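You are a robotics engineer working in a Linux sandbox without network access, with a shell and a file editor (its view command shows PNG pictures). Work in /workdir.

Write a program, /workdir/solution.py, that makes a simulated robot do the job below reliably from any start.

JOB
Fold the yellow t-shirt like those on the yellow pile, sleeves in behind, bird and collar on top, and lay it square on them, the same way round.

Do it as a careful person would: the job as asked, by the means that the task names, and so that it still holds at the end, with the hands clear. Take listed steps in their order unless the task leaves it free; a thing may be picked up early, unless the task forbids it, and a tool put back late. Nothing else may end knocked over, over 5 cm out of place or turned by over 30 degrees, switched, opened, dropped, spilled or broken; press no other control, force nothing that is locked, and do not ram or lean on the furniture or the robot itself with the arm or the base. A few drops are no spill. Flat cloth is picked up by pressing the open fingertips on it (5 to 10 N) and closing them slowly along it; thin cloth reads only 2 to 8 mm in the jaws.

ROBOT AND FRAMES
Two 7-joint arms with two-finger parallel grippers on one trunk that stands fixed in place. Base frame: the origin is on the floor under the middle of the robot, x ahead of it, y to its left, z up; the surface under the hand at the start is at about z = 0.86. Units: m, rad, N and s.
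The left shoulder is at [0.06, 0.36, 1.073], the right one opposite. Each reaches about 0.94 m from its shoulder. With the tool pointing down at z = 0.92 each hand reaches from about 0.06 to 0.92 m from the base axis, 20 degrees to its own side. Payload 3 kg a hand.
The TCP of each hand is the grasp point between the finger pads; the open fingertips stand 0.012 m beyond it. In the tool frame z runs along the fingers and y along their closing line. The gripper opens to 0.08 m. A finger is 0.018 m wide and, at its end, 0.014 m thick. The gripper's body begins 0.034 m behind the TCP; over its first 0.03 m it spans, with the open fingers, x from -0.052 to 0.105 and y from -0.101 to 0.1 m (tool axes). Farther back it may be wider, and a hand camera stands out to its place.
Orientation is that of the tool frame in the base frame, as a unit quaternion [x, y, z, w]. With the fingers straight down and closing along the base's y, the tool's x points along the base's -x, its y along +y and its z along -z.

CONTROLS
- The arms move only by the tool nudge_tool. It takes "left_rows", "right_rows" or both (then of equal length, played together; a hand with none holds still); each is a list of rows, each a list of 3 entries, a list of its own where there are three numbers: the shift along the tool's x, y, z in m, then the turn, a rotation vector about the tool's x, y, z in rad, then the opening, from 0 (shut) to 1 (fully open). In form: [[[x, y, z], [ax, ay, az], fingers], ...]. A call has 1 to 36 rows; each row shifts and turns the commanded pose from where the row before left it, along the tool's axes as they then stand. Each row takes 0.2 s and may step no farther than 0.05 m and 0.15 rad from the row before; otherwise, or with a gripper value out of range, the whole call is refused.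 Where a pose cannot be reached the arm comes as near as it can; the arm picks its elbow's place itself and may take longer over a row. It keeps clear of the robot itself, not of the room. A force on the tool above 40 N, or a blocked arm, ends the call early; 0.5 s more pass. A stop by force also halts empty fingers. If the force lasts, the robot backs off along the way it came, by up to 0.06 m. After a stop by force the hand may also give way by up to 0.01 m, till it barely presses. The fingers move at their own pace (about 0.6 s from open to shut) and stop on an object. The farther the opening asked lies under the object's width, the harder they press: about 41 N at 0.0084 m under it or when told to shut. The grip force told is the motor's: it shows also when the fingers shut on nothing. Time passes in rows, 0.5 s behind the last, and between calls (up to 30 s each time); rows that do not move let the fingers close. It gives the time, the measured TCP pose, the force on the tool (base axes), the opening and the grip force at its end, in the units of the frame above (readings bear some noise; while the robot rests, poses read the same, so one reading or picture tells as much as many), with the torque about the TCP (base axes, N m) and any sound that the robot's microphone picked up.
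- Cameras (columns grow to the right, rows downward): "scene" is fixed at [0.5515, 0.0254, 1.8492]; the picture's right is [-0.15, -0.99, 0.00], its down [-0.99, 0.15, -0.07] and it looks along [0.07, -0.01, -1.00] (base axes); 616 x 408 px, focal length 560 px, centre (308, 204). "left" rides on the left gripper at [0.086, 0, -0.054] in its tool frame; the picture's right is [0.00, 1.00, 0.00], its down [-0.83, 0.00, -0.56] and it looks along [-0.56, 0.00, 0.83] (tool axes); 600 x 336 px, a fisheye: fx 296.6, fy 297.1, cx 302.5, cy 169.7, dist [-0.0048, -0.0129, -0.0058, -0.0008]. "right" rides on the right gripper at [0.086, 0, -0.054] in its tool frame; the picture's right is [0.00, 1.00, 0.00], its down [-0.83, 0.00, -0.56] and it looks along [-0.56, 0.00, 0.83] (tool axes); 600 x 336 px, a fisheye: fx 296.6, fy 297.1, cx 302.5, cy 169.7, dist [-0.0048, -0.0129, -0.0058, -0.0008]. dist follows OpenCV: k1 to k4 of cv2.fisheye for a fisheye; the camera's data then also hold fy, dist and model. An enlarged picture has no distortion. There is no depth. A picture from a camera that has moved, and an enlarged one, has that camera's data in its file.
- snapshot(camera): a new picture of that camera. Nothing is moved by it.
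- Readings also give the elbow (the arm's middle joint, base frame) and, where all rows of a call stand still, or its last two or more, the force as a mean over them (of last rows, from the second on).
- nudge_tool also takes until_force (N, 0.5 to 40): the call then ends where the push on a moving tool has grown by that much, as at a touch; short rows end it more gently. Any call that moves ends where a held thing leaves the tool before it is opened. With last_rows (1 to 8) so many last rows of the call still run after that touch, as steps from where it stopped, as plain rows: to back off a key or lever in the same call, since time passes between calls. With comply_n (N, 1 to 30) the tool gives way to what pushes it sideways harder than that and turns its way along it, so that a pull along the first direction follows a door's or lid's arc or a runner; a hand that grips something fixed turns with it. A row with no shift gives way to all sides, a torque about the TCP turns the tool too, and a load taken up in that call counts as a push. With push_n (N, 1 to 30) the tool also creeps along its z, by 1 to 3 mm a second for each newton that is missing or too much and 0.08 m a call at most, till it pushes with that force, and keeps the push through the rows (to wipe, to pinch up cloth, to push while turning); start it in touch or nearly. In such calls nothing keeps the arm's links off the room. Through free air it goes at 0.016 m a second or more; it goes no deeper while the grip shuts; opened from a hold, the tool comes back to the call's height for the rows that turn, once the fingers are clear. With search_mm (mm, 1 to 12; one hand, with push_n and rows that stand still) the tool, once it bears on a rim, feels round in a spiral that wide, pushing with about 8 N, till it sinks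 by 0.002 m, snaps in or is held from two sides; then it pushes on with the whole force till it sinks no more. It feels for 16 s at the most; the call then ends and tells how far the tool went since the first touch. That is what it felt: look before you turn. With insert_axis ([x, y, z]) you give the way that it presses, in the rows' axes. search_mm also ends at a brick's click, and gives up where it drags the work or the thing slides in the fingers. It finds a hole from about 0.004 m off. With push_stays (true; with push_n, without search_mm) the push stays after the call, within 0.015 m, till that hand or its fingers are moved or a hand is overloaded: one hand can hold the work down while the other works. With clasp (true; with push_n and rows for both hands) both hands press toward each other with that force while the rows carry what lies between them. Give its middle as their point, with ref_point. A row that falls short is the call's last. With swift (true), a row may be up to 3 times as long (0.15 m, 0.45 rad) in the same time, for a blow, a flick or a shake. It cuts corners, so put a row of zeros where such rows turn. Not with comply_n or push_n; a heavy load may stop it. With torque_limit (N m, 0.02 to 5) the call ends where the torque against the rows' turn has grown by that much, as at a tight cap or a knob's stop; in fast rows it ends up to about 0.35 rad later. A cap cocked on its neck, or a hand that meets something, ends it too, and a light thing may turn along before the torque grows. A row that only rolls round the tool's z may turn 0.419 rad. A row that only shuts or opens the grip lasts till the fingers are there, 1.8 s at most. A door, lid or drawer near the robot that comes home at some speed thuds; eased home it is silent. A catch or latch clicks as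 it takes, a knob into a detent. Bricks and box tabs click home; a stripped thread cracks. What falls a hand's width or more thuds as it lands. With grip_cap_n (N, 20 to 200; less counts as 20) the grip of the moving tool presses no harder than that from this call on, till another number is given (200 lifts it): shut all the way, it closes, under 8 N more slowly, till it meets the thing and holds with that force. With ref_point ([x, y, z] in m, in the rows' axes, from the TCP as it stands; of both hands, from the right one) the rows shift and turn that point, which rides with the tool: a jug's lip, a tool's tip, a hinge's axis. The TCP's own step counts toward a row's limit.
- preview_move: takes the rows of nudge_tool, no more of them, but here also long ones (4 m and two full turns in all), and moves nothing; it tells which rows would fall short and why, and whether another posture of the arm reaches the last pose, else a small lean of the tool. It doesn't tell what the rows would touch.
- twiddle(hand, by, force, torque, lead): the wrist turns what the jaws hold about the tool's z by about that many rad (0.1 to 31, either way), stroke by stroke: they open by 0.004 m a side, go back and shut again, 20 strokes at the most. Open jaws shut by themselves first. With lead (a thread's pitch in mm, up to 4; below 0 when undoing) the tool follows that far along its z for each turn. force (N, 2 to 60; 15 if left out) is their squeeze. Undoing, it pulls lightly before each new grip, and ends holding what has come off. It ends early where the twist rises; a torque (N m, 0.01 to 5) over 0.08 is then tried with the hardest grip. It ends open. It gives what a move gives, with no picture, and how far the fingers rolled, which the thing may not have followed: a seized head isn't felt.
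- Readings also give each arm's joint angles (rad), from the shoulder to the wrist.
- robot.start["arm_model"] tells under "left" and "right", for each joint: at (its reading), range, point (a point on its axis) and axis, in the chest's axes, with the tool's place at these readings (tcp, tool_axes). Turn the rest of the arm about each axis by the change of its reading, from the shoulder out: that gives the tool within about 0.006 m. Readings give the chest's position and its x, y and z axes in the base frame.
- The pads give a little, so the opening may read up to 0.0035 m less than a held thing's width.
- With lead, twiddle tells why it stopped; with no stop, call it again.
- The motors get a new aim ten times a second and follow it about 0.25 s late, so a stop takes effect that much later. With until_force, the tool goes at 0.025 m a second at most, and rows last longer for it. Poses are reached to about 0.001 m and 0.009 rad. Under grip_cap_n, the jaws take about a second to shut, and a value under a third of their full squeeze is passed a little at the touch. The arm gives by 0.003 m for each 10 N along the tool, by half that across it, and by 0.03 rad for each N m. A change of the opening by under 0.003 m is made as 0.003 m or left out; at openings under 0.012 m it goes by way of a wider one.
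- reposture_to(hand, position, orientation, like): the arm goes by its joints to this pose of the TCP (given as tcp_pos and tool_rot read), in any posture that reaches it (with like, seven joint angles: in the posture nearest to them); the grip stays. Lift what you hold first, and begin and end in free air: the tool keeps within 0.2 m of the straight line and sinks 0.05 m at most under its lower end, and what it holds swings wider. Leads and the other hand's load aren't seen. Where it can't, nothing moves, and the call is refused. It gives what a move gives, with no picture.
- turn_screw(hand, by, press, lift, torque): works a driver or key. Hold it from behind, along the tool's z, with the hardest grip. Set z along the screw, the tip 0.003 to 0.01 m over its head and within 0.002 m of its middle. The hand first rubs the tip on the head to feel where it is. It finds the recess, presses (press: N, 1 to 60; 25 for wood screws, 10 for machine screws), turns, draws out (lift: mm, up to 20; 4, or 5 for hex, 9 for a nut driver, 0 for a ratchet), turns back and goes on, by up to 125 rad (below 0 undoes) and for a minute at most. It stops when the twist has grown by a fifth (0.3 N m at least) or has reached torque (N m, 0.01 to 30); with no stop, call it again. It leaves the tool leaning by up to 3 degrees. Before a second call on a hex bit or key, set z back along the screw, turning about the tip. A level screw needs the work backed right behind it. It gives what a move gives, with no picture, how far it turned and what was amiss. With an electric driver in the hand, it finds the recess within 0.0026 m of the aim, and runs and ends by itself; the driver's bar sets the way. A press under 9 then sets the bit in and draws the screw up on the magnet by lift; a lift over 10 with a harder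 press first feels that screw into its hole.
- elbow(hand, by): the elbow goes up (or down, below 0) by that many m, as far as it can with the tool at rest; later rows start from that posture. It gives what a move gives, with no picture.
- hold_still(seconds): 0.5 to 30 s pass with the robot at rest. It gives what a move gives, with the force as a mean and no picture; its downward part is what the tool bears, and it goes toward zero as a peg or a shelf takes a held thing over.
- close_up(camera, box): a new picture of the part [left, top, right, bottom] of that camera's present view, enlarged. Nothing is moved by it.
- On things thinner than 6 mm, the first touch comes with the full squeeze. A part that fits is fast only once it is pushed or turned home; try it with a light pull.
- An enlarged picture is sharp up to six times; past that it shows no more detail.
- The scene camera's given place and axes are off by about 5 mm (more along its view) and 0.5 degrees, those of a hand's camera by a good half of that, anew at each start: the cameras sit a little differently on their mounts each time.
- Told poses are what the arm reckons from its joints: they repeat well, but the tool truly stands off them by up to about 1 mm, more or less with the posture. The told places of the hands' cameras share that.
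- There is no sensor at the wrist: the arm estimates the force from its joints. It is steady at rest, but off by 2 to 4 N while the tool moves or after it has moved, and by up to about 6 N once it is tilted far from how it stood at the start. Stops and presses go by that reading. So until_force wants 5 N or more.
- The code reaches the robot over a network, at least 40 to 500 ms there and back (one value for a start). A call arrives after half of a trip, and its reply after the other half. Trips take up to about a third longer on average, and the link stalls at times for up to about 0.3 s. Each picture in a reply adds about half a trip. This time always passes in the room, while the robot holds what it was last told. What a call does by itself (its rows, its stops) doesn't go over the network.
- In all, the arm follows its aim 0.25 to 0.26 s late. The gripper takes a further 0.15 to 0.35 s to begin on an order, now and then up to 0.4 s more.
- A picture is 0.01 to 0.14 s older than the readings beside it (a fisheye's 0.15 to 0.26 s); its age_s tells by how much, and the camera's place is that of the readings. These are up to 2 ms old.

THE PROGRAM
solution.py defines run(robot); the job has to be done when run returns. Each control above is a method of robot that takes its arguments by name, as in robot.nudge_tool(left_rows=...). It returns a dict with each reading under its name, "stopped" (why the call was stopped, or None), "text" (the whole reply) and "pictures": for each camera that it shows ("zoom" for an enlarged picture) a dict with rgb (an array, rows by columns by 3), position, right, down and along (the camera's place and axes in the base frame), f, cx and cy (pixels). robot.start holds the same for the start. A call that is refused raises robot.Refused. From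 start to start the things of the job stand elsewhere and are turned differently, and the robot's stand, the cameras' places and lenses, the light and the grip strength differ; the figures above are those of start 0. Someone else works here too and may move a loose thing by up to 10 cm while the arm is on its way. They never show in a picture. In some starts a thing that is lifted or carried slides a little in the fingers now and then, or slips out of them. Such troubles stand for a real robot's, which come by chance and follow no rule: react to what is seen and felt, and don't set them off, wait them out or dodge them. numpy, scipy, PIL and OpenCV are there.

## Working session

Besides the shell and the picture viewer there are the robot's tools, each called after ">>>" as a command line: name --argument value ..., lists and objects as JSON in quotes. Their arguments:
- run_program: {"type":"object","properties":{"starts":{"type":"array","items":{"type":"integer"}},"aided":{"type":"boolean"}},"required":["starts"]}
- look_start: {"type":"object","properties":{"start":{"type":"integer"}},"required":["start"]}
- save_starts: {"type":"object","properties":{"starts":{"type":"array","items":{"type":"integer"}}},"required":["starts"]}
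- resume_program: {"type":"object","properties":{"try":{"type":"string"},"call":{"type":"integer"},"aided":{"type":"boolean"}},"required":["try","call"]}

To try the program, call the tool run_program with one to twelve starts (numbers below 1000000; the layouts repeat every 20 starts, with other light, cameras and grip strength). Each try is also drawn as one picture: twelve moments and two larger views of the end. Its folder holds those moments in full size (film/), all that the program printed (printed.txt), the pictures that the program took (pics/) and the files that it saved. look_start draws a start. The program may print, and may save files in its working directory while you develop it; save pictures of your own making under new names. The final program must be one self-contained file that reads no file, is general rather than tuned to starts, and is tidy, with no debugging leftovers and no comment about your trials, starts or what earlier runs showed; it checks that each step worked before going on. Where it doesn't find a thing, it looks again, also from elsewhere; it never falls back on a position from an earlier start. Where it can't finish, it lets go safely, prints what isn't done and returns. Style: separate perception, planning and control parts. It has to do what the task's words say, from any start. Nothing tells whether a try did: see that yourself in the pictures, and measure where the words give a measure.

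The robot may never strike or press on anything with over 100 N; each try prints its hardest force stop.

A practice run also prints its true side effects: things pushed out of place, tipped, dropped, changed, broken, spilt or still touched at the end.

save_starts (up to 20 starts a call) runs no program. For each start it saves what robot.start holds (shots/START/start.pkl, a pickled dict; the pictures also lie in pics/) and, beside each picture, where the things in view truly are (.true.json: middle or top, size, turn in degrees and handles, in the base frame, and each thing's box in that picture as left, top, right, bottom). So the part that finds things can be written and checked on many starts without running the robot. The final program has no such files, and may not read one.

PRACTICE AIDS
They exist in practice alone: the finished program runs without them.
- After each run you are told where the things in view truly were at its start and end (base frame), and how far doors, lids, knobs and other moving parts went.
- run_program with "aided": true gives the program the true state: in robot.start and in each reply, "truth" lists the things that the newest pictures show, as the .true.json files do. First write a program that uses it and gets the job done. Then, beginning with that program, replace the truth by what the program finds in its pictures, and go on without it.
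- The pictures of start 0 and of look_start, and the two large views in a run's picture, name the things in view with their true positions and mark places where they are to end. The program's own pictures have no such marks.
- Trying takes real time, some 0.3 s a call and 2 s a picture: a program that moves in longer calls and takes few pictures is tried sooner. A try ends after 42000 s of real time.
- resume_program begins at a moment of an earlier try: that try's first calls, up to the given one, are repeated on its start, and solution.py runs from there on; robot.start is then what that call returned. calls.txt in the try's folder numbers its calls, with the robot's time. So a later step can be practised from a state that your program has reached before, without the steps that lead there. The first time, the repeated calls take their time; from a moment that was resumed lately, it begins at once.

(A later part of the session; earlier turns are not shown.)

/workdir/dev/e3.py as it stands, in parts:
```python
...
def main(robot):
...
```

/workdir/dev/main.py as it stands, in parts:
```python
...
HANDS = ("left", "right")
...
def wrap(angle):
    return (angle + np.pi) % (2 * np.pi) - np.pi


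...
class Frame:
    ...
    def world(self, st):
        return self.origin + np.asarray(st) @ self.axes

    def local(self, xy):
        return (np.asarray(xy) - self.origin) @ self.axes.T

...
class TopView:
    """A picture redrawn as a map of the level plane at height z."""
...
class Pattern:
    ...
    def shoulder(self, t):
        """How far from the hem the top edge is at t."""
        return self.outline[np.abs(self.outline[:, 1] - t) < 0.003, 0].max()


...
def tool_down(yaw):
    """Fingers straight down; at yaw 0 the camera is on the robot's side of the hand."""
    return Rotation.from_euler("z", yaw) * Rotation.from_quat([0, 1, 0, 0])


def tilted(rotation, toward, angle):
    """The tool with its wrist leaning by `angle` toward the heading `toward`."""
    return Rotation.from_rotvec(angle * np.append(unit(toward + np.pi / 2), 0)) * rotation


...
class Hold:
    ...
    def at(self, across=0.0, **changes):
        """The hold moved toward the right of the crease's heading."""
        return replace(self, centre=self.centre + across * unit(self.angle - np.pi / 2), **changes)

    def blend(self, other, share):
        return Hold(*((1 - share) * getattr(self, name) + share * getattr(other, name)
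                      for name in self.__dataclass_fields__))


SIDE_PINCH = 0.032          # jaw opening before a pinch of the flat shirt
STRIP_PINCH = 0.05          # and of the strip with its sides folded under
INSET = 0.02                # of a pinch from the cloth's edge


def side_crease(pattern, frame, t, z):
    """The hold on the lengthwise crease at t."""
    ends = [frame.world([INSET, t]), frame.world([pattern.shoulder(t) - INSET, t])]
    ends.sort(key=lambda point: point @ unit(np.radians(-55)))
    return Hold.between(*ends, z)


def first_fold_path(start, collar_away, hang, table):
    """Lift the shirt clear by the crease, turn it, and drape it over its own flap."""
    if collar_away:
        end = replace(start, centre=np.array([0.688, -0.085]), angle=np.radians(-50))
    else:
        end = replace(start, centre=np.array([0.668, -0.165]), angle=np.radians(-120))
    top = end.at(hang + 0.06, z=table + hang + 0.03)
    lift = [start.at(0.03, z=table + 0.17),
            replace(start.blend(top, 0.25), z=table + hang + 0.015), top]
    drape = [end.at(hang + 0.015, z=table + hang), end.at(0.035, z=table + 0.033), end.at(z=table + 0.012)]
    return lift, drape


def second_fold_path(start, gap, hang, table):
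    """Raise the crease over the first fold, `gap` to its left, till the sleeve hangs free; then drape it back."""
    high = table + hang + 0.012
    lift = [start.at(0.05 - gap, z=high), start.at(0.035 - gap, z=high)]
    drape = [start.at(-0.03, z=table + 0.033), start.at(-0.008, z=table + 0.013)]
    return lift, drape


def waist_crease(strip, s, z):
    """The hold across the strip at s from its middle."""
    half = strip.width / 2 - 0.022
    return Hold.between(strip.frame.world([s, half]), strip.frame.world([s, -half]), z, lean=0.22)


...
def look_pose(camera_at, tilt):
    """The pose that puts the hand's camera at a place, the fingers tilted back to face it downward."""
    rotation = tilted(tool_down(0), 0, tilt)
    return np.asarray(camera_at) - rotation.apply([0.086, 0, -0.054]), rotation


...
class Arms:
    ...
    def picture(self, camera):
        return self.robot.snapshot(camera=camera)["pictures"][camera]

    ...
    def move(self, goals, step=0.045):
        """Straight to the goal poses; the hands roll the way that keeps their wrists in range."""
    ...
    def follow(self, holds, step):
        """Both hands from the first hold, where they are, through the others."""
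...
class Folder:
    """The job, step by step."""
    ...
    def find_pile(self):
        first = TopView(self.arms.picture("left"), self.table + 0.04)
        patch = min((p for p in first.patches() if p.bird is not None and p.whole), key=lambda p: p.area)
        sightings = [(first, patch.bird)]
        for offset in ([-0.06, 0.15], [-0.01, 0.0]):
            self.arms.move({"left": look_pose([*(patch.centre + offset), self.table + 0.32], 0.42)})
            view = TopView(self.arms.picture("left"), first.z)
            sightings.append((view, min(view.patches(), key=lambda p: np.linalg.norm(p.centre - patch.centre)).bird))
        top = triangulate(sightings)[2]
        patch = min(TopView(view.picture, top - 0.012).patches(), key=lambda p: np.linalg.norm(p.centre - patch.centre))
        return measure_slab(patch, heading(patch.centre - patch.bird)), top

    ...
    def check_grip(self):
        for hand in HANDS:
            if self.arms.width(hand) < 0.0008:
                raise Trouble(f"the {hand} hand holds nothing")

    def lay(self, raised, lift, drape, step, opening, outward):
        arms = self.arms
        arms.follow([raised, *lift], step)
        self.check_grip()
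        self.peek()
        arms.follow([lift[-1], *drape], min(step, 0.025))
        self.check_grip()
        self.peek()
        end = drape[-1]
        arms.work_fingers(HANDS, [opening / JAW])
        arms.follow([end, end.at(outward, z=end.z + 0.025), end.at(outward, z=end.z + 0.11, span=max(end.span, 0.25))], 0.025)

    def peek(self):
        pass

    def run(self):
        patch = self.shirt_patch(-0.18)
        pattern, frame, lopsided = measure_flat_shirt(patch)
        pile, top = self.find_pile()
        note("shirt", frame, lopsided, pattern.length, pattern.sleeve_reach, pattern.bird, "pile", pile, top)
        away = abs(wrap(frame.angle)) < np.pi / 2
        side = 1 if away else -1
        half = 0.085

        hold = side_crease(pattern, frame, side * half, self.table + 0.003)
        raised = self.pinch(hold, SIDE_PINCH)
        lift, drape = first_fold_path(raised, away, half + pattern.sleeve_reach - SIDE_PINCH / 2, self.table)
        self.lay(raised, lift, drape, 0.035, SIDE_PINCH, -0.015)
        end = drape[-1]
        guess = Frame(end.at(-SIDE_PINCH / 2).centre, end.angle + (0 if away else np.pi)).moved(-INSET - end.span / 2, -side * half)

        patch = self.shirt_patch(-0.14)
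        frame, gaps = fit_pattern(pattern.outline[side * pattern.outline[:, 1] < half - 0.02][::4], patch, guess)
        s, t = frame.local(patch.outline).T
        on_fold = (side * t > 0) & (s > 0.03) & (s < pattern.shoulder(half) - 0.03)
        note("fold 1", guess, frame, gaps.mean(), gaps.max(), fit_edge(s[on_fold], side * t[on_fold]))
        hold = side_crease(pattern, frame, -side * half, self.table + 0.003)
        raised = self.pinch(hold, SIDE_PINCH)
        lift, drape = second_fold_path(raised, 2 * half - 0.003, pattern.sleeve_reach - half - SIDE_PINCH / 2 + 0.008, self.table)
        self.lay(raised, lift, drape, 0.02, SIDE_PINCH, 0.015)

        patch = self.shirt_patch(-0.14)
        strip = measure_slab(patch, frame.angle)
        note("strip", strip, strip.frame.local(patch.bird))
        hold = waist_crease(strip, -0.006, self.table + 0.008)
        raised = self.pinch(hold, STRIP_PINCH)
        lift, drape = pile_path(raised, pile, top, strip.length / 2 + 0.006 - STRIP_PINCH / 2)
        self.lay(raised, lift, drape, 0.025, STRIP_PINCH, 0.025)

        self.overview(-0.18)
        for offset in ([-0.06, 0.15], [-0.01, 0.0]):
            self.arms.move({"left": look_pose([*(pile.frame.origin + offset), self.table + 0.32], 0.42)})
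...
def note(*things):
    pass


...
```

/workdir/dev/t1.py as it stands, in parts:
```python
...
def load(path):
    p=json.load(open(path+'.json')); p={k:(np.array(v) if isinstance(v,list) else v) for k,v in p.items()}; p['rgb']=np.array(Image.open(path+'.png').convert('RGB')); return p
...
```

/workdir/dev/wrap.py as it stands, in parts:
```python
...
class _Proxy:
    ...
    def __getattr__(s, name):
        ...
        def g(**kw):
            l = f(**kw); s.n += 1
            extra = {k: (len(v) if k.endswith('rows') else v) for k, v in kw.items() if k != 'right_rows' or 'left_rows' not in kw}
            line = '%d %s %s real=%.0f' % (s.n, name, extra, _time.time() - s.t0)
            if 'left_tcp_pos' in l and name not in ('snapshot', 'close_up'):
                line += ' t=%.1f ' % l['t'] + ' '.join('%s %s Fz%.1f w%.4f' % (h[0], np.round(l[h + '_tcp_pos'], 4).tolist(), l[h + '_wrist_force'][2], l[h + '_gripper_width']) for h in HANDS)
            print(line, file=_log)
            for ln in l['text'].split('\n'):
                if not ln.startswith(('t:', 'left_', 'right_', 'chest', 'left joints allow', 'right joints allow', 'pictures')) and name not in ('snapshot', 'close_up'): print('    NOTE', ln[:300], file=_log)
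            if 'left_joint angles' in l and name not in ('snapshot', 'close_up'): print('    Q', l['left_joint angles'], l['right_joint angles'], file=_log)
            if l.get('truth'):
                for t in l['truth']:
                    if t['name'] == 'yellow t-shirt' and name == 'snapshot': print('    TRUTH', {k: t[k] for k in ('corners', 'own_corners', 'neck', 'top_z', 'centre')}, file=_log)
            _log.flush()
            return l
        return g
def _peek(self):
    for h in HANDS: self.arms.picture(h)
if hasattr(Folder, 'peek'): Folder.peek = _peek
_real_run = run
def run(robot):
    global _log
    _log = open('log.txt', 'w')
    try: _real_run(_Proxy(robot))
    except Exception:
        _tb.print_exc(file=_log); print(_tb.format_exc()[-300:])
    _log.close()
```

View /tmp/m.png

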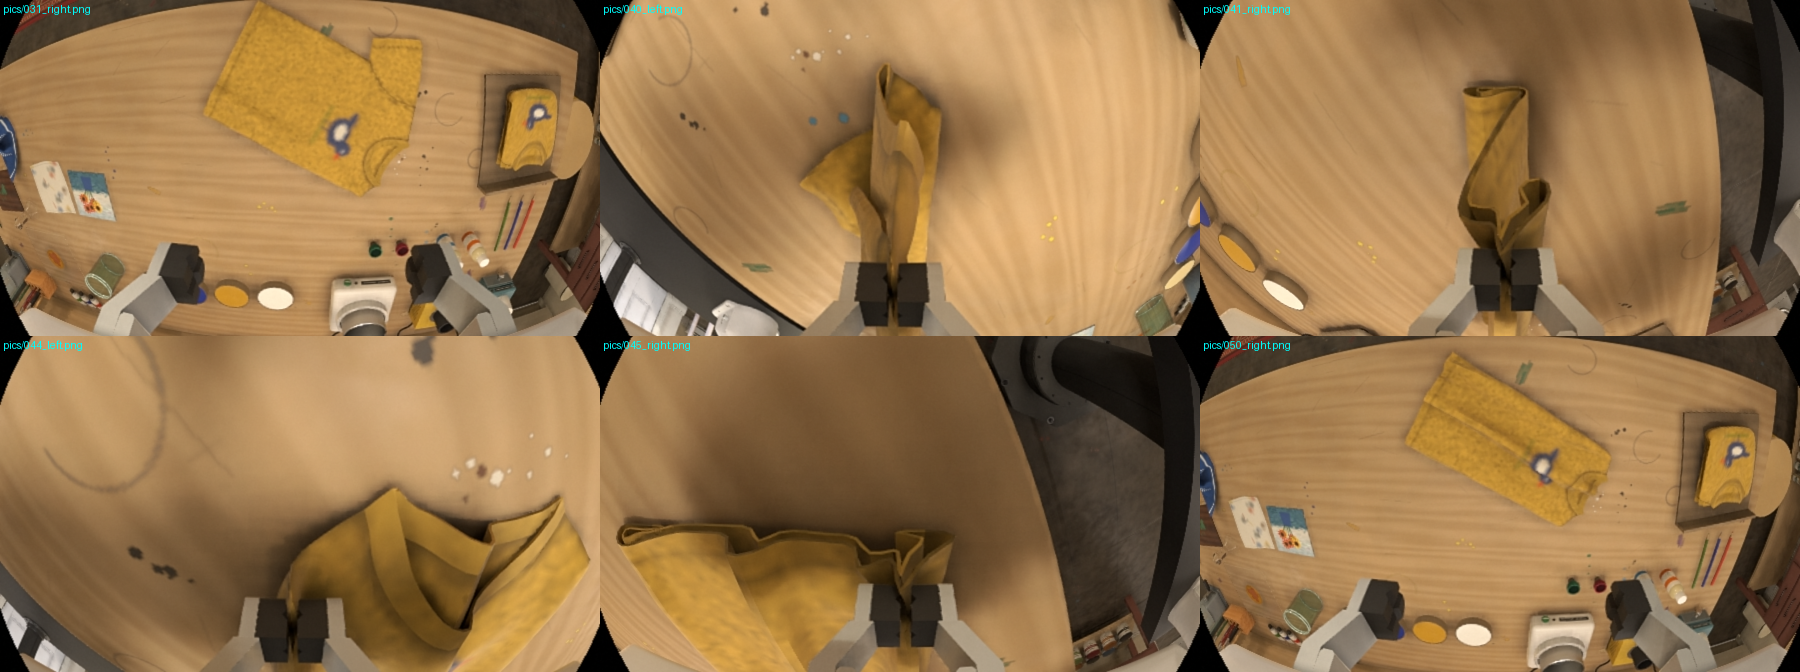

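```bash
cd /workdir && python - <<'E'
import re
s=open('dev/main.py').read()
s=s.replace('''INSET = 0.02                # of a pinch from the cloth's edge
''','''INSET = 0.02                # of a pinch from the cloth's edge
HALF_HEM, HALF_TOP = 0.076, 0.072
SIDE_PITCH = 0.4
DRAG = 0.008
STRIP_INSET = 0.022
''')
s=s.replace('''def side_crease(pattern, frame, t, z):
    """The hold on the lengthwise crease at t."""
    ends = [frame.world([INSET, t]), frame.world([pattern.shoulder(t) - INSET, t])]
''','''def side_crease(pattern, frame, side, z):
    """The hold on the lengthwise crease of one side."""
    ends = [frame.world([INSET, side * HALF_HEM]), frame.world([pattern.shoulder(side * HALF_TOP) - INSET, side * HALF_TOP])]
''')
s=s.replace('''    lift = [start.at(0.03, z=table + 0.17),
            replace(start.blend(top, 0.25), z=table + hang + 0.015), top]
    drape = [end.at(hang + 0.015, z=table + hang), end.at(0.035, z=table + 0.033), end.at(z=table + 0.012)]
''','''    lift = [replace(start.blend(top, 0.12), z=table + 0.15),
            replace(start.blend(top, 0.35), z=table + hang + 0.015), top]
    low = replace(end, pitch=-SIDE_PITCH)
    drape = [end.at(hang + 0.03, z=table + hang), low.at(0.065, z=table + 0.048), low.at(0.03, z=table + 0.024), low.at(z=table + 0.016)]
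''')
s=s.replace('''    drape = [start.at(-0.03, z=table + 0.033), start.at(-0.008, z=table + 0.013)]
''','''    low = replace(start, pitch=SIDE_PITCH)
    drape = [low.at(-0.065, z=table + 0.048), low.at(-0.03, z=table + 0.024), low.at(DRAG - 0.008, z=table + 0.016)]
''')
s=s.replace("strip.width / 2 - 0.022","strip.width / 2 - STRIP_INSET")
s=s.replace("half = 0.085\n","half = (HALF_HEM + HALF_TOP) / 2\n")
s=s.replace("side_crease(pattern, frame, side * half,","side_crease(pattern, frame, side,").replace("side_crease(pattern, frame, -side * half,","side_crease(pattern, frame, -side,")
s=s.replace('''        arms.follow([raised, *lift], step)
        self.check_grip()
        self.peek()
        arms.follow([lift[-1], *drape], min(step, 0.025))
        self.check_grip()
        self.peek()
''','''        self.peek("raised")
        arms.follow([raised, *lift], step)
        self.check_grip()
        self.peek("lifted")
        arms.follow([lift[-1], *drape[:-2]], min(step, 0.025))
        self.peek("mid")
        arms.follow(drape[-3:], 0.015)
        self.check_grip()
        self.peek("down")
''')
s=s.replace('''        arms.follow([end, end.at(outward, z=end.z + 0.025), end.at(outward, z=end.z + 0.11, span=max(end.span, 0.25))], 0.025)

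    def peek(self):''','''        arms.follow([end, end.at(outward, z=end.z + 0.025)], 0.015)
        self.peek("left")
        arms.follow([end.at(outward, z=end.z + 0.025), end.at(outward, z=end.z + 0.11, span=max(end.span, 0.25), pitch=0.0)], 0.03)

    def peek(self, label):''')
s=s.replace("raised, lift, drape, 0.035, SIDE_PINCH, -0.015","raised, lift, drape, 0.035, SIDE_PINCH, -0.02").replace("raised, lift, drape, 0.02, SIDE_PINCH, 0.015","raised, lift, drape, 0.02, SIDE_PINCH, 0.02")
s=s.replace('note("strip", strip, strip.frame.local(patch.bird))','note("strip", strip, patch.bird_area, patch.bird is not None and strip.frame.local(patch.bird))')
s=s.replace('''        for offset in ([-0.06, 0.15], [-0.01, 0.0]):
            self.arms.move({"left": look_pose([*(pile.frame.origin + offset), self.table + 0.32], 0.42)})
            view = TopView(self.arms.picture("left"), top + 0.015)
''','''        for offset in ([-0.06, 0.15], [-0.01, 0.0]):
            self.arms.move({"left": look_pose([*(pile.frame.origin + offset), self.table + 0.32], 0.42)})
            view = TopView(self.arms.picture("left"), top + 0.015)
        self.inspect(pile)
''')
s=s.replace('''    def run(self):
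        patch''','''    def inspect(self, pile):
        pass

    def run(self):
        patch''')
open('dev/main.py','w').write(s)

w=open('dev/wrap.py').read()
w=w.replace('''def _peek(self):
    for h in HANDS: self.arms.picture(h)
''','''def _peek(self, label):
    note('peek', label)
    for h in HANDS:
        _save(self.arms.picture(h), '%s_%s' % (label, h))
_count = {}
def _save(p, name):
    _count[name] = _count.get(name, 0) + 1
    cv2.imwrite('p%d_%s.jpg' % (_count[name], name), np.ascontiguousarray(p['rgb'][..., ::-1]), [1, 92])
def _inspect(self, pile):
    a = self.arms
    c = pile.frame.origin
    try:
        a.move({'left': look_pose([c[0], c[1] + 0.02, 1.2], 0.2)})
        a.move({'left': (np.array([c[0], c[1] + 0.2, 1.08]), tool_down(-np.pi / 2))})
        a.move({'left': (np.array([c[0], c[1] + 0.17, 0.97]), tilted(tool_down(-np.pi / 2), np.pi / 2, 0.45))})
        _save(a.picture('left'), 'side_left')
        a.move({'left': (np.array([c[0], c[1] + 0.2, 1.08]), tool_down(-np.pi / 2))})
        a.move({'right': (np.array([c[0], c[1] - 0.19, 0.97]), tilted(tool_down(np.pi / 2), -np.pi / 2, 0.45))})
        _save(a.picture('right'), 'side_right')
        a.move({'right': look_pose([0.47, -0.18, 1.35], 0.16), 'left': look_pose([0.35, 0.45, 1.3], 0.1)})
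    except Trouble as e: note('inspect', e)
Folder.inspect = _inspect
''')
w=w.replace('''    _log = open('log.txt', 'w')
''','''    _log = open('log.txt', 'w')
    _n = min(_STARTS, key=lambda n: np.linalg.norm(np.array(_STARTS[n]) - np.r_[robot.start['left_tcp_pos'], robot.start['right_tcp_pos']]))
    globals().update(_VARIANTS.get(_n, {})); note('variant', _n, _VARIANTS.get(_n))
''')
open('dev/wrap.py','w').write(w)
import pickle,numpy as np,json
S={}
for n in range(20):
    d=pickle.load(open(f'shots/{n}/start.pkl','rb'))
    S[n]=[round(float(v),4) for v in list(d['left_tcp_pos'])+list(d['right_tcp_pos'])]
    import glob
    t=json.load(open(glob.glob(f'shots/{n}/pics/*scene.true.json')[0]))['things']
    sh=[x for x in t if x['name']=='yellow t-shirt'][0]
    p=[x for x in t if x['name'].startswith('folded')]
    v=np.array(sh['neck'])-sh['centre']
    print(n,S[n],sh['centre'][:2],round(np.degrees(np.arctan2(v[1],v[0]))),p[0]['centre'][:2] if p else None,p[0]['yaw'] if p else None)
open('dev/starts.py','w').write('_STARTS = '+repr(S)+'\n')
E
```

```text
0 [0.568, 0.368, 1.2261, 0.6243, -0.2408, 1.2103] [0.642, -0.18] -9 [0.587, 0.285] -109.0
1 [0.4643, 0.2603, 1.2258, 0.5784, -0.1543, 1.1246] [0.635, -0.18] -179 [0.591, 0.331] -85.0
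2 [0.5931, 0.2736, 1.1729, 0.4828, -0.1902, 1.2017] [0.642, -0.18] -1 [0.587, 0.3] -66.0
3 [0.4826, 0.2344, 1.1933, 0.5262, -0.1656, 1.215] [0.642, -0.18] 4 [0.591, 0.313] -102.0
4 [0.5744, 0.3075, 1.1774, 0.6346, -0.2069, 1.2032] [0.642, -0.18] -4 [0.602, 0.254] -99.0
5 [0.5259, 0.3269, 1.2279, 0.5059, -0.1136, 1.1254] [0.642, -0.18] 2 [0.582, 0.248] -69.0
6 [0.5634, 0.3059, 1.1382, 0.6241, -0.2285, 1.1852] [0.635, -0.18] 174 [0.578, 0.255] -98.0
7 [0.5502, 0.3455, 1.1842, 0.5145, -0.1878, 1.1787] [0.642, -0.18] -9 [0.583, 0.246] -73.0
8 [0.5423, 0.355, 1.171, 0.5499, -0.1782, 1.2013] [0.635, -0.179] 171 [0.598, 0.319] -80.0
9 [0.5726, 0.3753, 1.1801, 0.5448, -0.1531, 1.1758] [0.642, -0.181] -8 [0.563, 0.301] -89.0
10 [0.6341, 0.2929, 1.195, 0.6259, -0.1832, 1.2065] [0.642, -0.18] -4 [0.552, 0.231] -89.0
11 [0.6093, 0.3208, 1.1871, 0.6226, -0.1701, 1.1667] [0.635, -0.18] 179 [0.546, 0.288] -80.0
12 [0.5387, 0.2887, 1.2026, 0.5179, -0.174, 1.2005] [0.635, -0.18] -171 [0.582, 0.321] -82.0
13 [0.5308, 0.255, 1.1773, 0.6028, -0.1633, 1.1593] [0.635, -0.18] -177 [0.607, 0.281] -86.0
14 [0.518, 0.3369, 1.1922, 0.5989, -0.1873, 1.1829] [0.635, -0.18] 176 [0.582, 0.302] -99.0
15 [0.5362, 0.3115, 1.1867, 0.5619, -0.1301, 1.1984] [0.642, -0.18] 4 [0.59, 0.273] -77.0
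16 [0.609, 0.2882, 1.1833, 0.5695, -0.1543, 1.1946] [0.642, -0.181] -12 [0.592, 0.249] -73.0
17 [0.5308, 0.2599, 1.2009, 0.5616, -0.1216, 1.1792] [0.635, -0.181] -170 [0.597, 0.293] -82.0
18 [0.434, 0.2809, 1.1361, 0.6544, -0.1882, 1.1807] [0.635, -0.179] 175 [0.577, 0.3] -76.0
19 [0.5095, 0.2718, 1.1886, 0.5187, -0.21, 1.1972] [0.642, -0.179] 5 [0.581, 0.275] -87.0
```

```bash
cd /workdir && cat > dev/variants.py <<'E'
_VARIANTS = {2: dict(SIDE_PINCH=0.022), 6: dict(SIDE_PINCH=0.022), 3: dict(HALF_HEM=0.08, HALF_TOP=0.066), 8: dict(HALF_HEM=0.08, HALF_TOP=0.066),
 4: dict(HALF_HEM=0.07, HALF_TOP=0.07), 5: dict(SIDE_PINCH=0.045), 7: dict(STRIP_PINCH=0.036), 10: dict(STRIP_INSET=0.014), 12: dict(INSET=0.035, DRAG=0.015)}
E
cat > dev/build.sh <<'E'
cd /workdir && cat dev/main.py dev/starts.py dev/variants.py dev/wrap.py > solution.py && python -c "import solution"
E
sh dev/build.sh; cat dev/fake.py | head -60
```

```text
"""Kinematic dry run of the plans: reach, heights."""
import sys; sys.path.insert(0,'dev')
from main import *
import json
for i in (1,5,8,10,17):
    T=json.load(open(f'shots/{i}/pics/000_left.true.json'))['things']; pl=[x for x in T if x['name'].startswith('folded')][0]
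    pile=Slab(Frame(np.array(pl['centre'][:2]),np.radians(pl['yaw']+90)),0.178,0.163)
    for ang,c in ((-50,[0.635,-0.13]),(60,[0.61,-0.13])):
        h=waist_crease(Slab(Frame(np.array(c),np.radians(ang)),0.355,0.163),0,0.868)
        l,d=pile_path(h,pile,0.908,0.158)
        print(i,ang,[tuple(int(np.degrees(np.arccos(-x.pose(k)[1].apply(UP)[2]))) for k in HANDS) for x in [h]+l+d])
```

>>> run_program --starts '[0,1,2,3,4,5,6,7,8,10,12,17]' --aided true

```text
start 0: the program ran to its end; ended at 165 s after 91 calls; force stops 0; side effects: none; picture: runs/007_start0/film.png
truly, at the start (base frame, m): yellow t-shirt middle [0.642, -0.18, 0.862], its own corners (two of the hem, then the upper outer ends) [[0.484, -0.018, 0.862], [0.441, -0.284, 0.865], [0.696, -0.401, 0.863], [0.762, 0.012, 0.863]], the middle of its top edge [0.801, -0.206, 0.862], 100% lying open; folded yellow t-shirt middle [0.587, 0.285, 0.898], turned -109.0 degrees; folded yellow t-shirt middle [0.596, 0.279, 0.878], turned -111.0 degrees; shirt pile board middle [0.599, 0.286, 0.881], turned -110.0 degrees
truly, at the end (base frame, m): yellow t-shirt middle [0.58, 0.297, 0.92], its own corners (two of the hem, then the upper outer ends) [[0.671, 0.367, 0.888], [0.62, 0.216, 0.914], [0.625, 0.302, 0.921], [0.607, 0.266, 0.913]], the middle of its top edge [0.67, 0.273, 0.91], 31% lying open; folded yellow t-shirt middle [0.587, 0.285, 0.898], turned -109.0 degrees; folded yellow t-shirt middle [0.596, 0.279, 0.878], turned -111.0 degrees; shirt pile board middle [0.599, 0.286, 0.881], turned -110.0 degrees
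truly, parts that move: paint shaker switch turns from 0 (shut) to 36 (open) degrees: -0 at the start, -0 to -0 on the way, -0 at the end; ultrasonic run key slides from 0 (shut) to 4 (open) mm: -0 at the start, -0 to -0 on the way, -0 at the end; painting bench top left drawer slides from 0 (shut) to 601 (open) mm: 0 at the start, 0 to 0 on the way, 0 at the end; painting bench bottom left drawer slides from 0 (shut) to 601 (open) mm: 0 at the start, 0 to 0 on the way, 0 at the end; painting bench top far left drawer slides from 0 (shut) to 601 (open) mm: 0 at the start, 0 to 0 on the way, 0 at the end; paint shaker cup turns from 0 (shut) to 360 (open) degrees: -0 at the start, -0 to -0 on the way, -0 at the end; shavings drawer slides from 0 (shut) to 78 (open) mm: 0 at the start, 0 to 0 on the way, 0 at the end

start 1: the program ran to its end; ended at 144 s after 91 calls; force stops 0; side effects: none; picture: runs/007_start1/film.png
truly, at the start (base frame, m): yellow t-shirt middle [0.635, -0.18, 0.862], its own corners (two of the hem, then the upper outer ends) [[0.819, -0.313, 0.862], [0.816, -0.043, 0.865], [0.545, 0.028, 0.863], [0.55, -0.39, 0.863]], the middle of its top edge [0.474, -0.182, 0.862], 100% lying open; folded yellow t-shirt middle [0.591, 0.331, 0.898], turned -85.0 degrees; folded yellow t-shirt middle [0.6, 0.338, 0.878], turned -88.0 degrees; shirt pile board middle [0.6, 0.337, 0.881], turned -86.0 degrees; airbrush colour cup middle [0.88, 0.01, 0.876], turned 90.0 degrees; painting bench top left drawer middle [0.777, -0.22, 0.73], slid to 0.0 (shut 0.0, open 0.601)
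truly, at the end (base frame, m): yellow t-shirt middle [0.583, 0.333, 0.924], its own corners (two of the hem, then the upper outer ends) [[0.626, 0.38, 0.918], [0.645, 0.302, 0.912], [0.607, 0.355, 0.916], [0.64, 0.318, 0.92]], the middle of its top edge [0.673, 0.343, 0.91], 28% lying open; folded yellow t-shirt middle [0.59, 0.331, 0.898], turned -85.0 degrees; folded yellow t-shirt middle [0.6, 0.338, 0.878], turned -88.0 degrees; shirt pile board middle [0.6, 0.337, 0.881], turned -86.0 degrees
truly, parts that move: painting bench top left drawer slides from 0 (shut) to 601 (open) mm: 0 at the start, 0 to 0 on the way, 0 at the end; ultrasonic run key slides from 0 (shut) to 4 (open) mm: -0 at the start, -0 to -0 on the way, -0 at the end; painting bench top far left drawer slides from 0 (shut) to 601 (open) mm: 0 at the start, 0 to 0 on the way, 0 at the end; paint shaker switch turns from 0 (shut) to 36 (open) degrees: -0 at the start, -0 to -0 on the way, -0 at the end; painting bench bottom left drawer slides from 0 (shut) to 601 (open) mm: 0 at the start, 0 to 0 on the way, 0 at the end; painting bench bottom far left drawer slides from 0 (shut) to 601 (open) mm: 0 at the start, 0 to 0 on the way, 0 at the end; paint shaker cup turns from 0 (shut) to 360 (open) degrees: -0 at the start, -0 to -0 on the way, -0 at the end

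start 2: the program ran to its end; ended at 70 s after 37 calls; force stops 0; side effects: ts tee is still touched; picture: runs/007_start2/film.png
truly, at the start (base frame, m): yellow t-shirt middle [0.642, -0.18, 0.862], its own corners (two of the hem, then the upper outer ends) [[0.462, -0.042, 0.862], [0.458, -0.311, 0.865], [0.727, -0.39, 0.863], [0.733, 0.028, 0.863]], the middle of its top edge [0.803, -0.182, 0.862], 100% lying open; folded yellow t-shirt middle [0.587, 0.3, 0.898], turned -66.0 degrees; folded yellow t-shirt middle [0.593, 0.312, 0.878], turned -69.0 degrees; shirt pile board middle [0.595, 0.309, 0.881], turned -67.0 degrees; separated paint bottle middle [0.88, 0.25, 0.908], turned 90.0 degrees; separated paint bottle middle [0.88, 0.18, 0.908], turned 90.0 degrees; blunt pencil middle [0.851, 0.35, 0.864], turned -84.0 degrees; blunt pencil middle [0.851, 0.39, 0.864], turned -87.0 degrees; blunt pencil middle [0.851, 0.43, 0.864], turned -90.0 degrees
truly, at the end (base frame, m): yellow t-shirt middle [0.626, -0.154, 0.867], its own corners (two of the hem, then the upper outer ends) [[0.552, 0.02, 0.862], [0.433, -0.084, 0.868], [0.556, -0.337, 0.864], [0.66, -0.229, 0.861]], the middle of its top edge [0.74, -0.261, 0.864], 75% lying open; airbrush colour cup middle [0.88, 0.01, 0.876], turned 90.0 degrees; folded yellow t-shirt middle [0.587, 0.3, 0.898], turned -66.0 degrees; dry oil study middle [0.77, -0.65, 0.862], turned -94.0 degrees; folded yellow t-shirt middle [0.593, 0.312, 0.878], turned -69.0 degrees; shirt pile board middle [0.595, 0.309, 0.881], turned -67.0 degrees; airbrush colour cup middle [0.88, 0.07, 0.876], turned 90.0 degrees
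truly, parts that move: ultrasonic run key slides from 0 (shut) to 4 (open) mm: -0 at the start, -0 to -0 on the way, -0 at the end; painting bench top left drawer slides from 0 (shut) to 601 (open) mm: 0 at the start, 0 to 0 on the way, 0 at the end; painting bench bottom left drawer slides from 0 (shut) to 601 (open) mm: 0 at the start, 0 to 0 on the way, 0 at the end; painting bench top far left drawer slides from 0 (shut) to 601 (open) mm: 0 at the start, 0 to 0 on the way, 0 at the end
Not done: stopped in row 3 (left hand): the held thing left the tool; the commanded pose is now the measured one

start 3: the program ran to its end; ended at 193 s after 91 calls; force stops 0; side effects: none; picture: runs/007_start3/film.png
truly, at the start (base frame, m): yellow t-shirt middle [0.642, -0.18, 0.862], its own corners (two of the hem, then the upper outer ends) [[0.452, -0.056, 0.862], [0.469, -0.325, 0.865], [0.743, -0.383, 0.863], [0.717, 0.034, 0.863]], the middle of its top edge [0.803, -0.17, 0.862], 100% lying open; folded yellow t-shirt middle [0.591, 0.313, 0.898], turned -102.0 degrees; folded yellow t-shirt middle [0.599, 0.307, 0.878], turned -104.0 degrees; shirt pile board middle [0.602, 0.316, 0.881], turned -103.0 degrees
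truly, at the end (base frame, m): yellow t-shirt middle [0.583, 0.321, 0.925], its own corners (two of the hem, then the upper outer ends) [[0.667, 0.352, 0.915], [0.618, 0.226, 0.913], [0.622, 0.334, 0.932], [0.622, 0.304, 0.915]], the middle of its top edge [0.662, 0.3, 0.91], 28% lying open; folded yellow t-shirt middle [0.591, 0.313, 0.898], turned -102.0 degrees; folded yellow t-shirt middle [0.599, 0.307, 0.878], turned -104.0 degrees; shirt pile board middle [0.602, 0.316, 0.881], turned -103.0 degrees
truly, parts that move: ultrasonic run key slides from 0 (shut) to 4 (open) mm: -0 at the start, -0 to -0 on the way, -0 at the end; painting bench top left drawer slides from 0 (shut) to 601 (open) mm: 0 at the start, 0 to 0 on the way, 0 at the end; painting bench bottom left drawer slides from 0 (shut) to 601 (open) mm: 0 at the start, 0 to 0 on the way, 0 at the end; painting bench top far left drawer slides from 0 (shut) to 601 (open) mm: 0 at the start, 0 to 0 on the way, 0 at the end; paint shaker switch turns from 0 (shut) to 36 (open) degrees: -0 at the start, -0 to -0 on the way, -0 at the end; paint shaker cup turns from 0 (shut) to 360 (open) degrees: -0 at the start, -0 to -0 on the way, -0 at the end; shavings drawer slides from 0 (shut) to 78 (open) mm: 0 at the start, 0 to 0 on the way, 0 at the end

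start 4: the program ran to its end; ended at 162 s after 91 calls; force stops 0; side effects: none; picture: runs/007_start4/film.png
truly, at the start (base frame, m): yellow t-shirt middle [0.642, -0.18, 0.862], its own corners (two of the hem, then the upper outer ends) [[0.469, -0.035, 0.862], [0.452, -0.303, 0.865], [0.717, -0.394, 0.863], [0.743, 0.023, 0.863]], the middle of its top edge [0.803, -0.19, 0.862], 100% lying open; folded yellow t-shirt middle [0.602, 0.254, 0.898], turned -99.0 degrees; folded yellow t-shirt middle [0.61, 0.249, 0.878], turned -101.0 degrees; shirt pile board middle [0.613, 0.257, 0.881], turned -100.0 degrees; separated paint bottle middle [0.88, 0.25, 0.908], turned 90.0 degrees; blunt pencil middle [0.851, 0.35, 0.864], turned -84.0 degrees; blunt pencil middle [0.851, 0.39, 0.864], turned -87.0 degrees; separated paint bottle middle [0.88, 0.18, 0.908], turned 90.0 degrees; blunt pencil middle [0.851, 0.43, 0.864], turned -90.0 degrees
truly, at the end (base frame, m): yellow t-shirt middle [0.595, 0.247, 0.922], its own corners (two of the hem, then the upper outer ends) [[0.673, 0.304, 0.913], [0.648, 0.171, 0.92], [0.663, 0.242, 0.912], [0.629, 0.234, 0.913]], the middle of its top edge [0.679, 0.244, 0.91], 30% lying open; folded yellow t-shirt middle [0.602, 0.254, 0.898], turned -99.0 degrees; folded yellow t-shirt middle [0.61, 0.249, 0.878], turned -101.0 degrees
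truly, parts that move: ultrasonic run key slides from 0 (shut) to 4 (open) mm: -0 at the start, -0 to -0 on the way, -0 at the end; painting bench top left drawer slides from 0 (shut) to 601 (open) mm: 0 at the start, 0 to 0 on the way, 0 at the end; painting bench bottom left drawer slides from 0 (shut) to 601 (open) mm: 0 at the start, 0 to 0 on the way, 0 at the end; painting bench top far left drawer slides from 0 (shut) to 601 (open) mm: 0 at the start, 0 to 0 on the way, 0 at the end; paint shaker switch turns from 0 (shut) to 36 (open) degrees: -0 at the start, -0 to -0 on the way, -0 at the end; paint shaker cup turns from 0 (shut) to 360 (open) degrees: -0 at the start, -0 to -0 on the way, -0 at the end; shavings drawer slides from 0 (shut) to 78 (open) mm: 0 at the start, 0 to 0 on the way, 0 at the end

start 5: the program ran to its end; ended at 138 s after 91 calls; force stops 0; side effects: none; picture: runs/007_start5/film.png
truly, at the start (base frame, m): yellow t-shirt middle [0.642, -0.18, 0.862], its own corners (two of the hem, then the upper outer ends) [[0.456, -0.051, 0.862], [0.465, -0.32, 0.865], [0.737, -0.386, 0.863], [0.723, 0.032, 0.863]], the middle of its top edge [0.803, -0.174, 0.862], 100% lying open; folded yellow t-shirt middle [0.582, 0.248, 0.898], turned -69.0 degrees; folded yellow t-shirt middle [0.589, 0.26, 0.878], turned -72.0 degrees; shirt pile board middle [0.59, 0.256, 0.881], turned -71.0 degrees
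truly, at the end (base frame, m): yellow t-shirt middle [0.574, 0.242, 0.924], its own corners (two of the hem, then the upper outer ends) [[0.623, 0.299, 0.923], [0.648, 0.233, 0.917], [0.613, 0.265, 0.923], [0.606, 0.246, 0.92]], the middle of its top edge [0.651, 0.274, 0.91], 30% lying open; folded yellow t-shirt middle [0.582, 0.248, 0.898], turned -69.0 degrees; folded yellow t-shirt middle [0.589, 0.26, 0.878], turned -72.0 degrees
truly, parts that move: ultrasonic run key slides from 0 (shut) to 4 (open) mm: -0 at the start, -0 to -0 on the way, -0 at the end; painting bench top left drawer slides from 0 (shut) to 601 (open) mm: 0 at the start, 0 to 0 on the way, 0 at the end; painting bench bottom left drawer slides from 0 (shut) to 601 (open) mm: 0 at the start, 0 to 0 on the way, 0 at the end; painting bench top far left drawer slides from 0 (shut) to 601 (open) mm: 0 at the start, 0 to 0 on the way, 0 at the end; paint shaker switch turns from 0 (shut) to 36 (open) degrees: -0 at the start, -0 to -0 on the way, -0 at the end; paint shaker cup turns from 0 (shut) to 360 (open) degrees: -0 at the start, -0 to -0 on the way, -0 at the end

start 6: the program ran to its end; ended at 26 s after 14 calls; force stops 0; side effects: ts tee is still touched; picture: runs/007_start6/film.png
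truly, at the start (base frame, m): yellow t-shirt middle [0.635, -0.18, 0.862], its own corners (two of the hem, then the upper outer ends) [[0.802, -0.333, 0.862], [0.831, -0.065, 0.865], [0.57, 0.038, 0.863], [0.525, -0.378, 0.863]], the middle of its top edge [0.475, -0.162, 0.862], 100% lying open; folded yellow t-shirt middle [0.578, 0.255, 0.898], turned -98.0 degrees; folded yellow t-shirt middle [0.586, 0.251, 0.878], turned -101.0 degrees; shirt pile board middle [0.589, 0.259, 0.881], turned -100.0 degrees; separated paint bottle middle [0.88, 0.25, 0.908], turned 90.0 degrees; blunt pencil middle [0.851, 0.35, 0.864], turned -84.0 degrees; blunt pencil middle [0.851, 0.39, 0.864], turned -87.0 degrees; separated paint bottle middle [0.88, 0.18, 0.908], turned 90.0 degrees; blunt pencil middle [0.851, 0.43, 0.864], turned -90.0 degrees
truly, at the end (base frame, m): yellow t-shirt middle [0.633, -0.172, 0.865], its own corners (two of the hem, then the upper outer ends) [[0.8, -0.323, 0.862], [0.824, -0.058, 0.867], [0.558, 0.032, 0.861], [0.521, -0.363, 0.864]], the middle of its top edge [0.478, -0.151, 0.862], 100% lying open; airbrush colour cup middle [0.88, 0.01, 0.876], turned 90.0 degrees; ultrasonic run key middle [0.971, -0.042, 0.89], slid to -0.0 (shut 0.0, open 0.004); airbrush colour cup middle [0.88, 0.07, 0.876], turned 90.0 degrees; ultrasonic cleaner middle [1.06, 0.0, 0.897], turned -90.0 degrees; ultrasonic tank middle [1.07, 0.0, 0.945], turned 90.0 degrees; separated paint bottle middle [0.88, 0.18, 0.908], turned 90.0 degrees; paint shaker switch middle [0.988, 0.174, 0.886], turned to -0.0 degrees (shut 0.0, open 36.0); folded yellow t-shirt middle [0.578, 0.255, 0.898], turned -98.0 degrees; folded yellow t-shirt middle [0.586, 0.251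, 0.878], turned -101.0 degrees; shirt pile board middle [0.589, 0.259, 0.881], turned -100.0 degrees; separated paint bottle middle [0.88, 0.25, 0.908], turned 90.0 degrees; paint shaker middle [1.07, 0.21, 0.897], turned -90.0 degrees; paint shaker cup middle [1.07, 0.21, 0.956], turned to -0.0 degrees (shut 0.0, open 360.0)
truly, parts that move: paint shaker switch turns from 0 (shut) to 36 (open) degrees: -0 at the start, -0 to -0 on the way, -0 at the end; ultrasonic run key slides from 0 (shut) to 4 (open) mm: -0 at the start, -0 to -0 on the way, -0 at the end; paint shaker cup turns from 0 (shut) to 360 (open) degrees: -0 at the start, -0 to -0 on the way, -0 at the end
Not done: the right hand holds nothing

start 7: the program ran to its end; ended at 154 s after 91 calls; force stops 0; side effects: none; picture: runs/007_start7/film.png
truly, at the start (base frame, m): yellow t-shirt middle [0.642, -0.18, 0.862], its own corners (two of the hem, then the upper outer ends) [[0.482, -0.02, 0.862], [0.442, -0.286, 0.865], [0.698, -0.4, 0.863], [0.76, 0.014, 0.863]], the middle of its top edge [0.801, -0.204, 0.862], 100% lying open; folded yellow t-shirt middle [0.583, 0.246, 0.898], turned -73.0 degrees; folded yellow t-shirt middle [0.591, 0.258, 0.878], turned -76.0 degrees; shirt pile board middle [0.592, 0.254, 0.881], turned -75.0 degrees; blunt pencil middle [0.851, 0.35, 0.864], turned -84.0 degrees; blunt pencil middle [0.851, 0.39, 0.864], turned -87.0 degrees; separated paint bottle middle [0.88, 0.25, 0.908], turned 90.0 degrees; blunt pencil middle [0.851, 0.43, 0.864], turned -90.0 degrees
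truly, at the end (base frame, m): yellow t-shirt middle [0.589, 0.259, 0.919], its own corners (two of the hem, then the upper outer ends) [[0.614, 0.358, 0.87], [0.654, 0.22, 0.916], [0.63, 0.258, 0.916], [0.632, 0.312, 0.909]], the middle of its top edge [0.675, 0.277, 0.896], 34% lying open; folded yellow t-shirt middle [0.583, 0.246, 0.898], turned -73.0 degrees; folded yellow t-shirt middle [0.591, 0.258, 0.878], turned -76.0 degrees
truly, parts that move: ultrasonic run key slides from 0 (shut) to 4 (open) mm: -0 at the start, -0 to -0 on the way, -0 at the end; painting bench top left drawer slides from 0 (shut) to 601 (open) mm: 0 at the start, 0 to 0 on the way, 0 at the end; painting bench bottom left drawer slides from 0 (shut) to 601 (open) mm: 0 at the start, 0 to 0 on the way, 0 at the end; painting bench top far left drawer slides from 0 (shut) to 601 (open) mm: 0 at the start, 0 to 0 on the way, 0 at the end; paint shaker switch turns from 0 (shut) to 36 (open) degrees: -0 at the start, -0 to -0 on the way, -0 at the end; paint shaker cup turns from 0 (shut) to 360 (open) degrees: -0 at the start, -0 to -0 on the way, -0 at the end

start 8: the program ran to its end; ended at 144 s after 91 calls; force stops 0; side effects: none; picture: runs/007_start8/film.png
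truly, at the start (base frame, m): yellow t-shirt middle [0.635, -0.179, 0.862], its own corners (two of the hem, then the upper outer ends) [[0.793, -0.342, 0.862], [0.837, -0.076, 0.865], [0.583, 0.041, 0.863], [0.514, -0.371, 0.863]], the middle of its top edge [0.476, -0.153, 0.862], 100% lying open; folded yellow t-shirt middle [0.598, 0.319, 0.898], turned -80.0 degrees; folded yellow t-shirt middle [0.607, 0.33, 0.878], turned -83.0 degrees; shirt pile board middle [0.608, 0.326, 0.881], turned -81.0 degrees; blunt pencil middle [0.851, 0.35, 0.864], turned -84.0 degrees; blunt pencil middle [0.851, 0.39, 0.864], turned -87.0 degrees; blunt pencil middle [0.851, 0.43, 0.864], turned -90.0 degrees; separated paint bottle middle [0.88, 0.25, 0.908], turned 90.0 degrees
truly, at the end (base frame, m): yellow t-shirt middle [0.595, 0.314, 0.923], its own corners (two of the hem, then the upper outer ends) [[0.65, 0.381, 0.913], [0.652, 0.268, 0.913], [0.64, 0.33, 0.919], [0.645, 0.308, 0.919]], the middle of its top edge [0.681, 0.325, 0.91], 30% lying open; folded yellow t-shirt middle [0.598, 0.319, 0.898], turned -80.0 degrees; folded yellow t-shirt middle [0.607, 0.33, 0.878], turned -83.0 degrees; shirt pile board middle [0.608, 0.326, 0.881], turned -81.0 degrees
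truly, parts that move: ultrasonic run key slides from 0 (shut) to 4 (open) mm: -0 at the start, -0 to -0 on the way, -0 at the end; paint shaker cup turns from 0 (shut) to 360 (open) degrees: -0 at the start, -0 to -0 on the way, -0 at the end; painting bench top left drawer slides from 0 (shut) to 601 (open) mm: 0 at the start, 0 to 0 on the way, 0 at the end; painting bench top far left drawer slides from 0 (shut) to 601 (open) mm: 0 at the start, 0 to 0 on the way, 0 at the end; paint shaker switch turns from 0 (shut) to 36 (open) degrees: -0 at the start, -0 to -0 on the way, -0 at the end; painting bench bottom left drawer slides from 0 (shut) to 601 (open) mm: 0 at the start, 0 to 0 on the way, 0 at the end; painting bench bottom far left drawer slides from 0 (shut) to 601 (open) mm: 0 at the start, 0 to 0 on the way, 0 at the end; shavings drawer slides from 0 (shut) to 78 (open) mm: 0 at the start, 0 to 0 on the way, 0 at the end

start 10: the program ran to its end; ended at 141 s after 91 calls; force stops 0; side effects: none; picture: runs/007_start10/film.png
truly, at the start (base frame, m): yellow t-shirt middle [0.642, -0.18, 0.862], its own corners (two of the hem, then the upper outer ends) [[0.47, -0.032, 0.862], [0.451, -0.301, 0.865], [0.714, -0.395, 0.863], [0.745, 0.022, 0.863]], the middle of its top edge [0.803, -0.192, 0.862], 100% lying open; folded yellow t-shirt middle [0.552, 0.231, 0.898], turned -89.0 degrees; folded yellow t-shirt middle [0.56, 0.233, 0.878], turned -92.0 degrees; shirt pile board middle [0.563, 0.236, 0.881], turned -91.0 degrees; separated paint bottle middle [0.88, 0.25, 0.908], turned 90.0 degrees; separated paint bottle middle [0.88, 0.18, 0.908], turned 90.0 degrees; blunt pencil middle [0.851, 0.35, 0.864],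 turned -84.0 degrees; blunt pencil middle [0.851, 0.39, 0.864], turned -87.0 degrees; blunt pencil middle [0.851, 0.43, 0.864], turned -90.0 degrees
truly, at the end (base frame, m): yellow t-shirt middle [0.543, 0.237, 0.922], its own corners (two of the hem, then the upper outer ends) [[0.616, 0.283, 0.912], [0.596, 0.183, 0.915], [0.588, 0.261, 0.922], [0.574, 0.219, 0.914]], the middle of its top edge [0.636, 0.242, 0.91], 30% lying open; folded yellow t-shirt middle [0.552, 0.231, 0.898], turned -89.0 degrees; folded yellow t-shirt middle [0.56, 0.233, 0.878], turned -92.0 degrees
truly, parts that move: ultrasonic run key slides from 0 (shut) to 4 (open) mm: -0 at the start, -0 to -0 on the way, -0 at the end; painting bench top left drawer slides from 0 (shut) to 601 (open) mm: 0 at the start, 0 to 0 on the way, 0 at the end; painting bench bottom left drawer slides from 0 (shut) to 601 (open) mm: 0 at the start, 0 to 0 on the way, 0 at the end; painting bench top far left drawer slides from 0 (shut) to 601 (open) mm: 0 at the start, 0 to 0 on the way, 0 at the end; paint shaker switch turns from 0 (shut) to 36 (open) degrees: -0 at the start, -0 to -0 on the way, -0 at the end; paint shaker cup turns from 0 (shut) to 360 (open) degrees: -0 at the start, -0 to -0 on the way, -0 at the end

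start 12: the program ran to its end; ended at 134 s after 91 calls; force stops 0; side effects: none; picture: runs/007_start12/film.png
truly, at the start (base frame, m): yellow t-shirt middle [0.635, -0.18, 0.862], its own corners (two of the hem, then the upper outer ends) [[0.835, -0.287, 0.862], [0.795, -0.02, 0.865], [0.517, 0.014, 0.863], [0.579, -0.4, 0.863]], the middle of its top edge [0.476, -0.204, 0.862], 100% lying open; folded yellow t-shirt middle [0.582, 0.321, 0.898], turned -82.0 degrees; folded yellow t-shirt middle [0.591, 0.33, 0.878], turned -84.0 degrees; shirt pile board middle [0.592, 0.327, 0.881], turned -83.0 degrees
truly, at the end (base frame, m): yellow t-shirt middle [0.57, 0.32, 0.923], its own corners (two of the hem, then the upper outer ends) [[0.626, 0.378, 0.919], [0.647, 0.28, 0.913], [0.61, 0.317, 0.913], [0.611, 0.313, 0.924]], the middle of its top edge [0.653, 0.342, 0.91], 30% lying open; folded yellow t-shirt middle [0.582, 0.321, 0.898], turned -82.0 degrees; folded yellow t-shirt middle [0.591, 0.33, 0.878], turned -84.0 degrees; shirt pile board middle [0.592, 0.327, 0.881], turned -83.0 degrees
truly, parts that move: ultrasonic run key slides from 0 (shut) to 4 (open) mm: -0 at the start, -0 to -0 on the way, -0 at the end; paint shaker cup turns from 0 (shut) to 360 (open) degrees: -0 at the start, -0 to -0 on the way, -0 at the end; painting bench top left drawer slides from 0 (shut) to 601 (open) mm: 0 at the start, 0 to 0 on the way, 0 at the end; painting bench top far left drawer slides from 0 (shut) to 601 (open) mm: 0 at the start, 0 to 0 on the way, 0 at the end; paint shaker switch turns from 0 (shut) to 36 (open) degrees: -0 at the start, -0 to -0 on the way, -0 at the end; painting bench bottom left drawer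 slides from 0 (shut) to 601 (open) mm: 0 at the start, 0 to 0 on the way, 0 at the end; painting bench bottom far left drawer slides from 0 (shut) to 601 (open) mm: 0 at the start, 0 to 0 on the way, 0 at the end

start 17: the program ran to its end; ended at 131 s after 91 calls; force stops 0; side effects: none; picture: runs/007_start17/film.png
truly, at the start (base frame, m): yellow t-shirt middle [0.635, -0.181, 0.862], its own corners (two of the hem, then the upper outer ends) [[0.839, -0.28, 0.862], [0.789, -0.015, 0.865], [0.51, 0.009, 0.863], [0.587, -0.402, 0.863]], the middle of its top edge [0.477, -0.21, 0.862], 100% lying open; folded yellow t-shirt middle [0.597, 0.293, 0.898], turned -82.0 degrees; folded yellow t-shirt middle [0.606, 0.303, 0.878], turned -84.0 degrees; shirt pile board middle [0.606, 0.3, 0.881], turned -83.0 degrees
truly, at the end (base frame, m): yellow t-shirt middle [0.593, 0.293, 0.923], its own corners (two of the hem, then the upper outer ends) [[0.642, 0.372, 0.911], [0.659, 0.252, 0.923], [0.627, 0.3, 0.913], [0.64, 0.284, 0.92]], the middle of its top edge [0.681, 0.31, 0.91], 30% lying open; folded yellow t-shirt middle [0.596, 0.293, 0.898], turned -82.0 degrees; folded yellow t-shirt middle [0.606, 0.303, 0.878], turned -84.0 degrees; shirt pile board middle [0.606, 0.3, 0.881], turned -83.0 degrees
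truly, parts that move: ultrasonic run key slides from 0 (shut) to 4 (open) mm: -0 at the start, -0 to -0 on the way, -0 at the end; painting bench top left drawer slides from 0 (shut) to 601 (open) mm: 0 at the start, 0 to 0 on the way, 0 at the end; painting bench top far left drawer slides from 0 (shut) to 601 (open) mm: 0 at the start, 0 to 0 on the way, 0 at the end; paint shaker switch turns from 0 (shut) to 36 (open) degrees: -0 at the start, -0 to -0 on the way, -0 at the end; painting bench bottom left drawer slides from 0 (shut) to 601 (open) mm: 0 at the start, 0 to 0 on the way, 0 at the end; painting bench bottom far left drawer slides from 0 (shut) to 601 (open) mm: 0 at the start, 0 to 0 on the way, 0 at the end; paint shaker cup turns from 0 (shut) to 360 (open) degrees: -0 at the start, -0 to -0 on the way, -0 at the end
```

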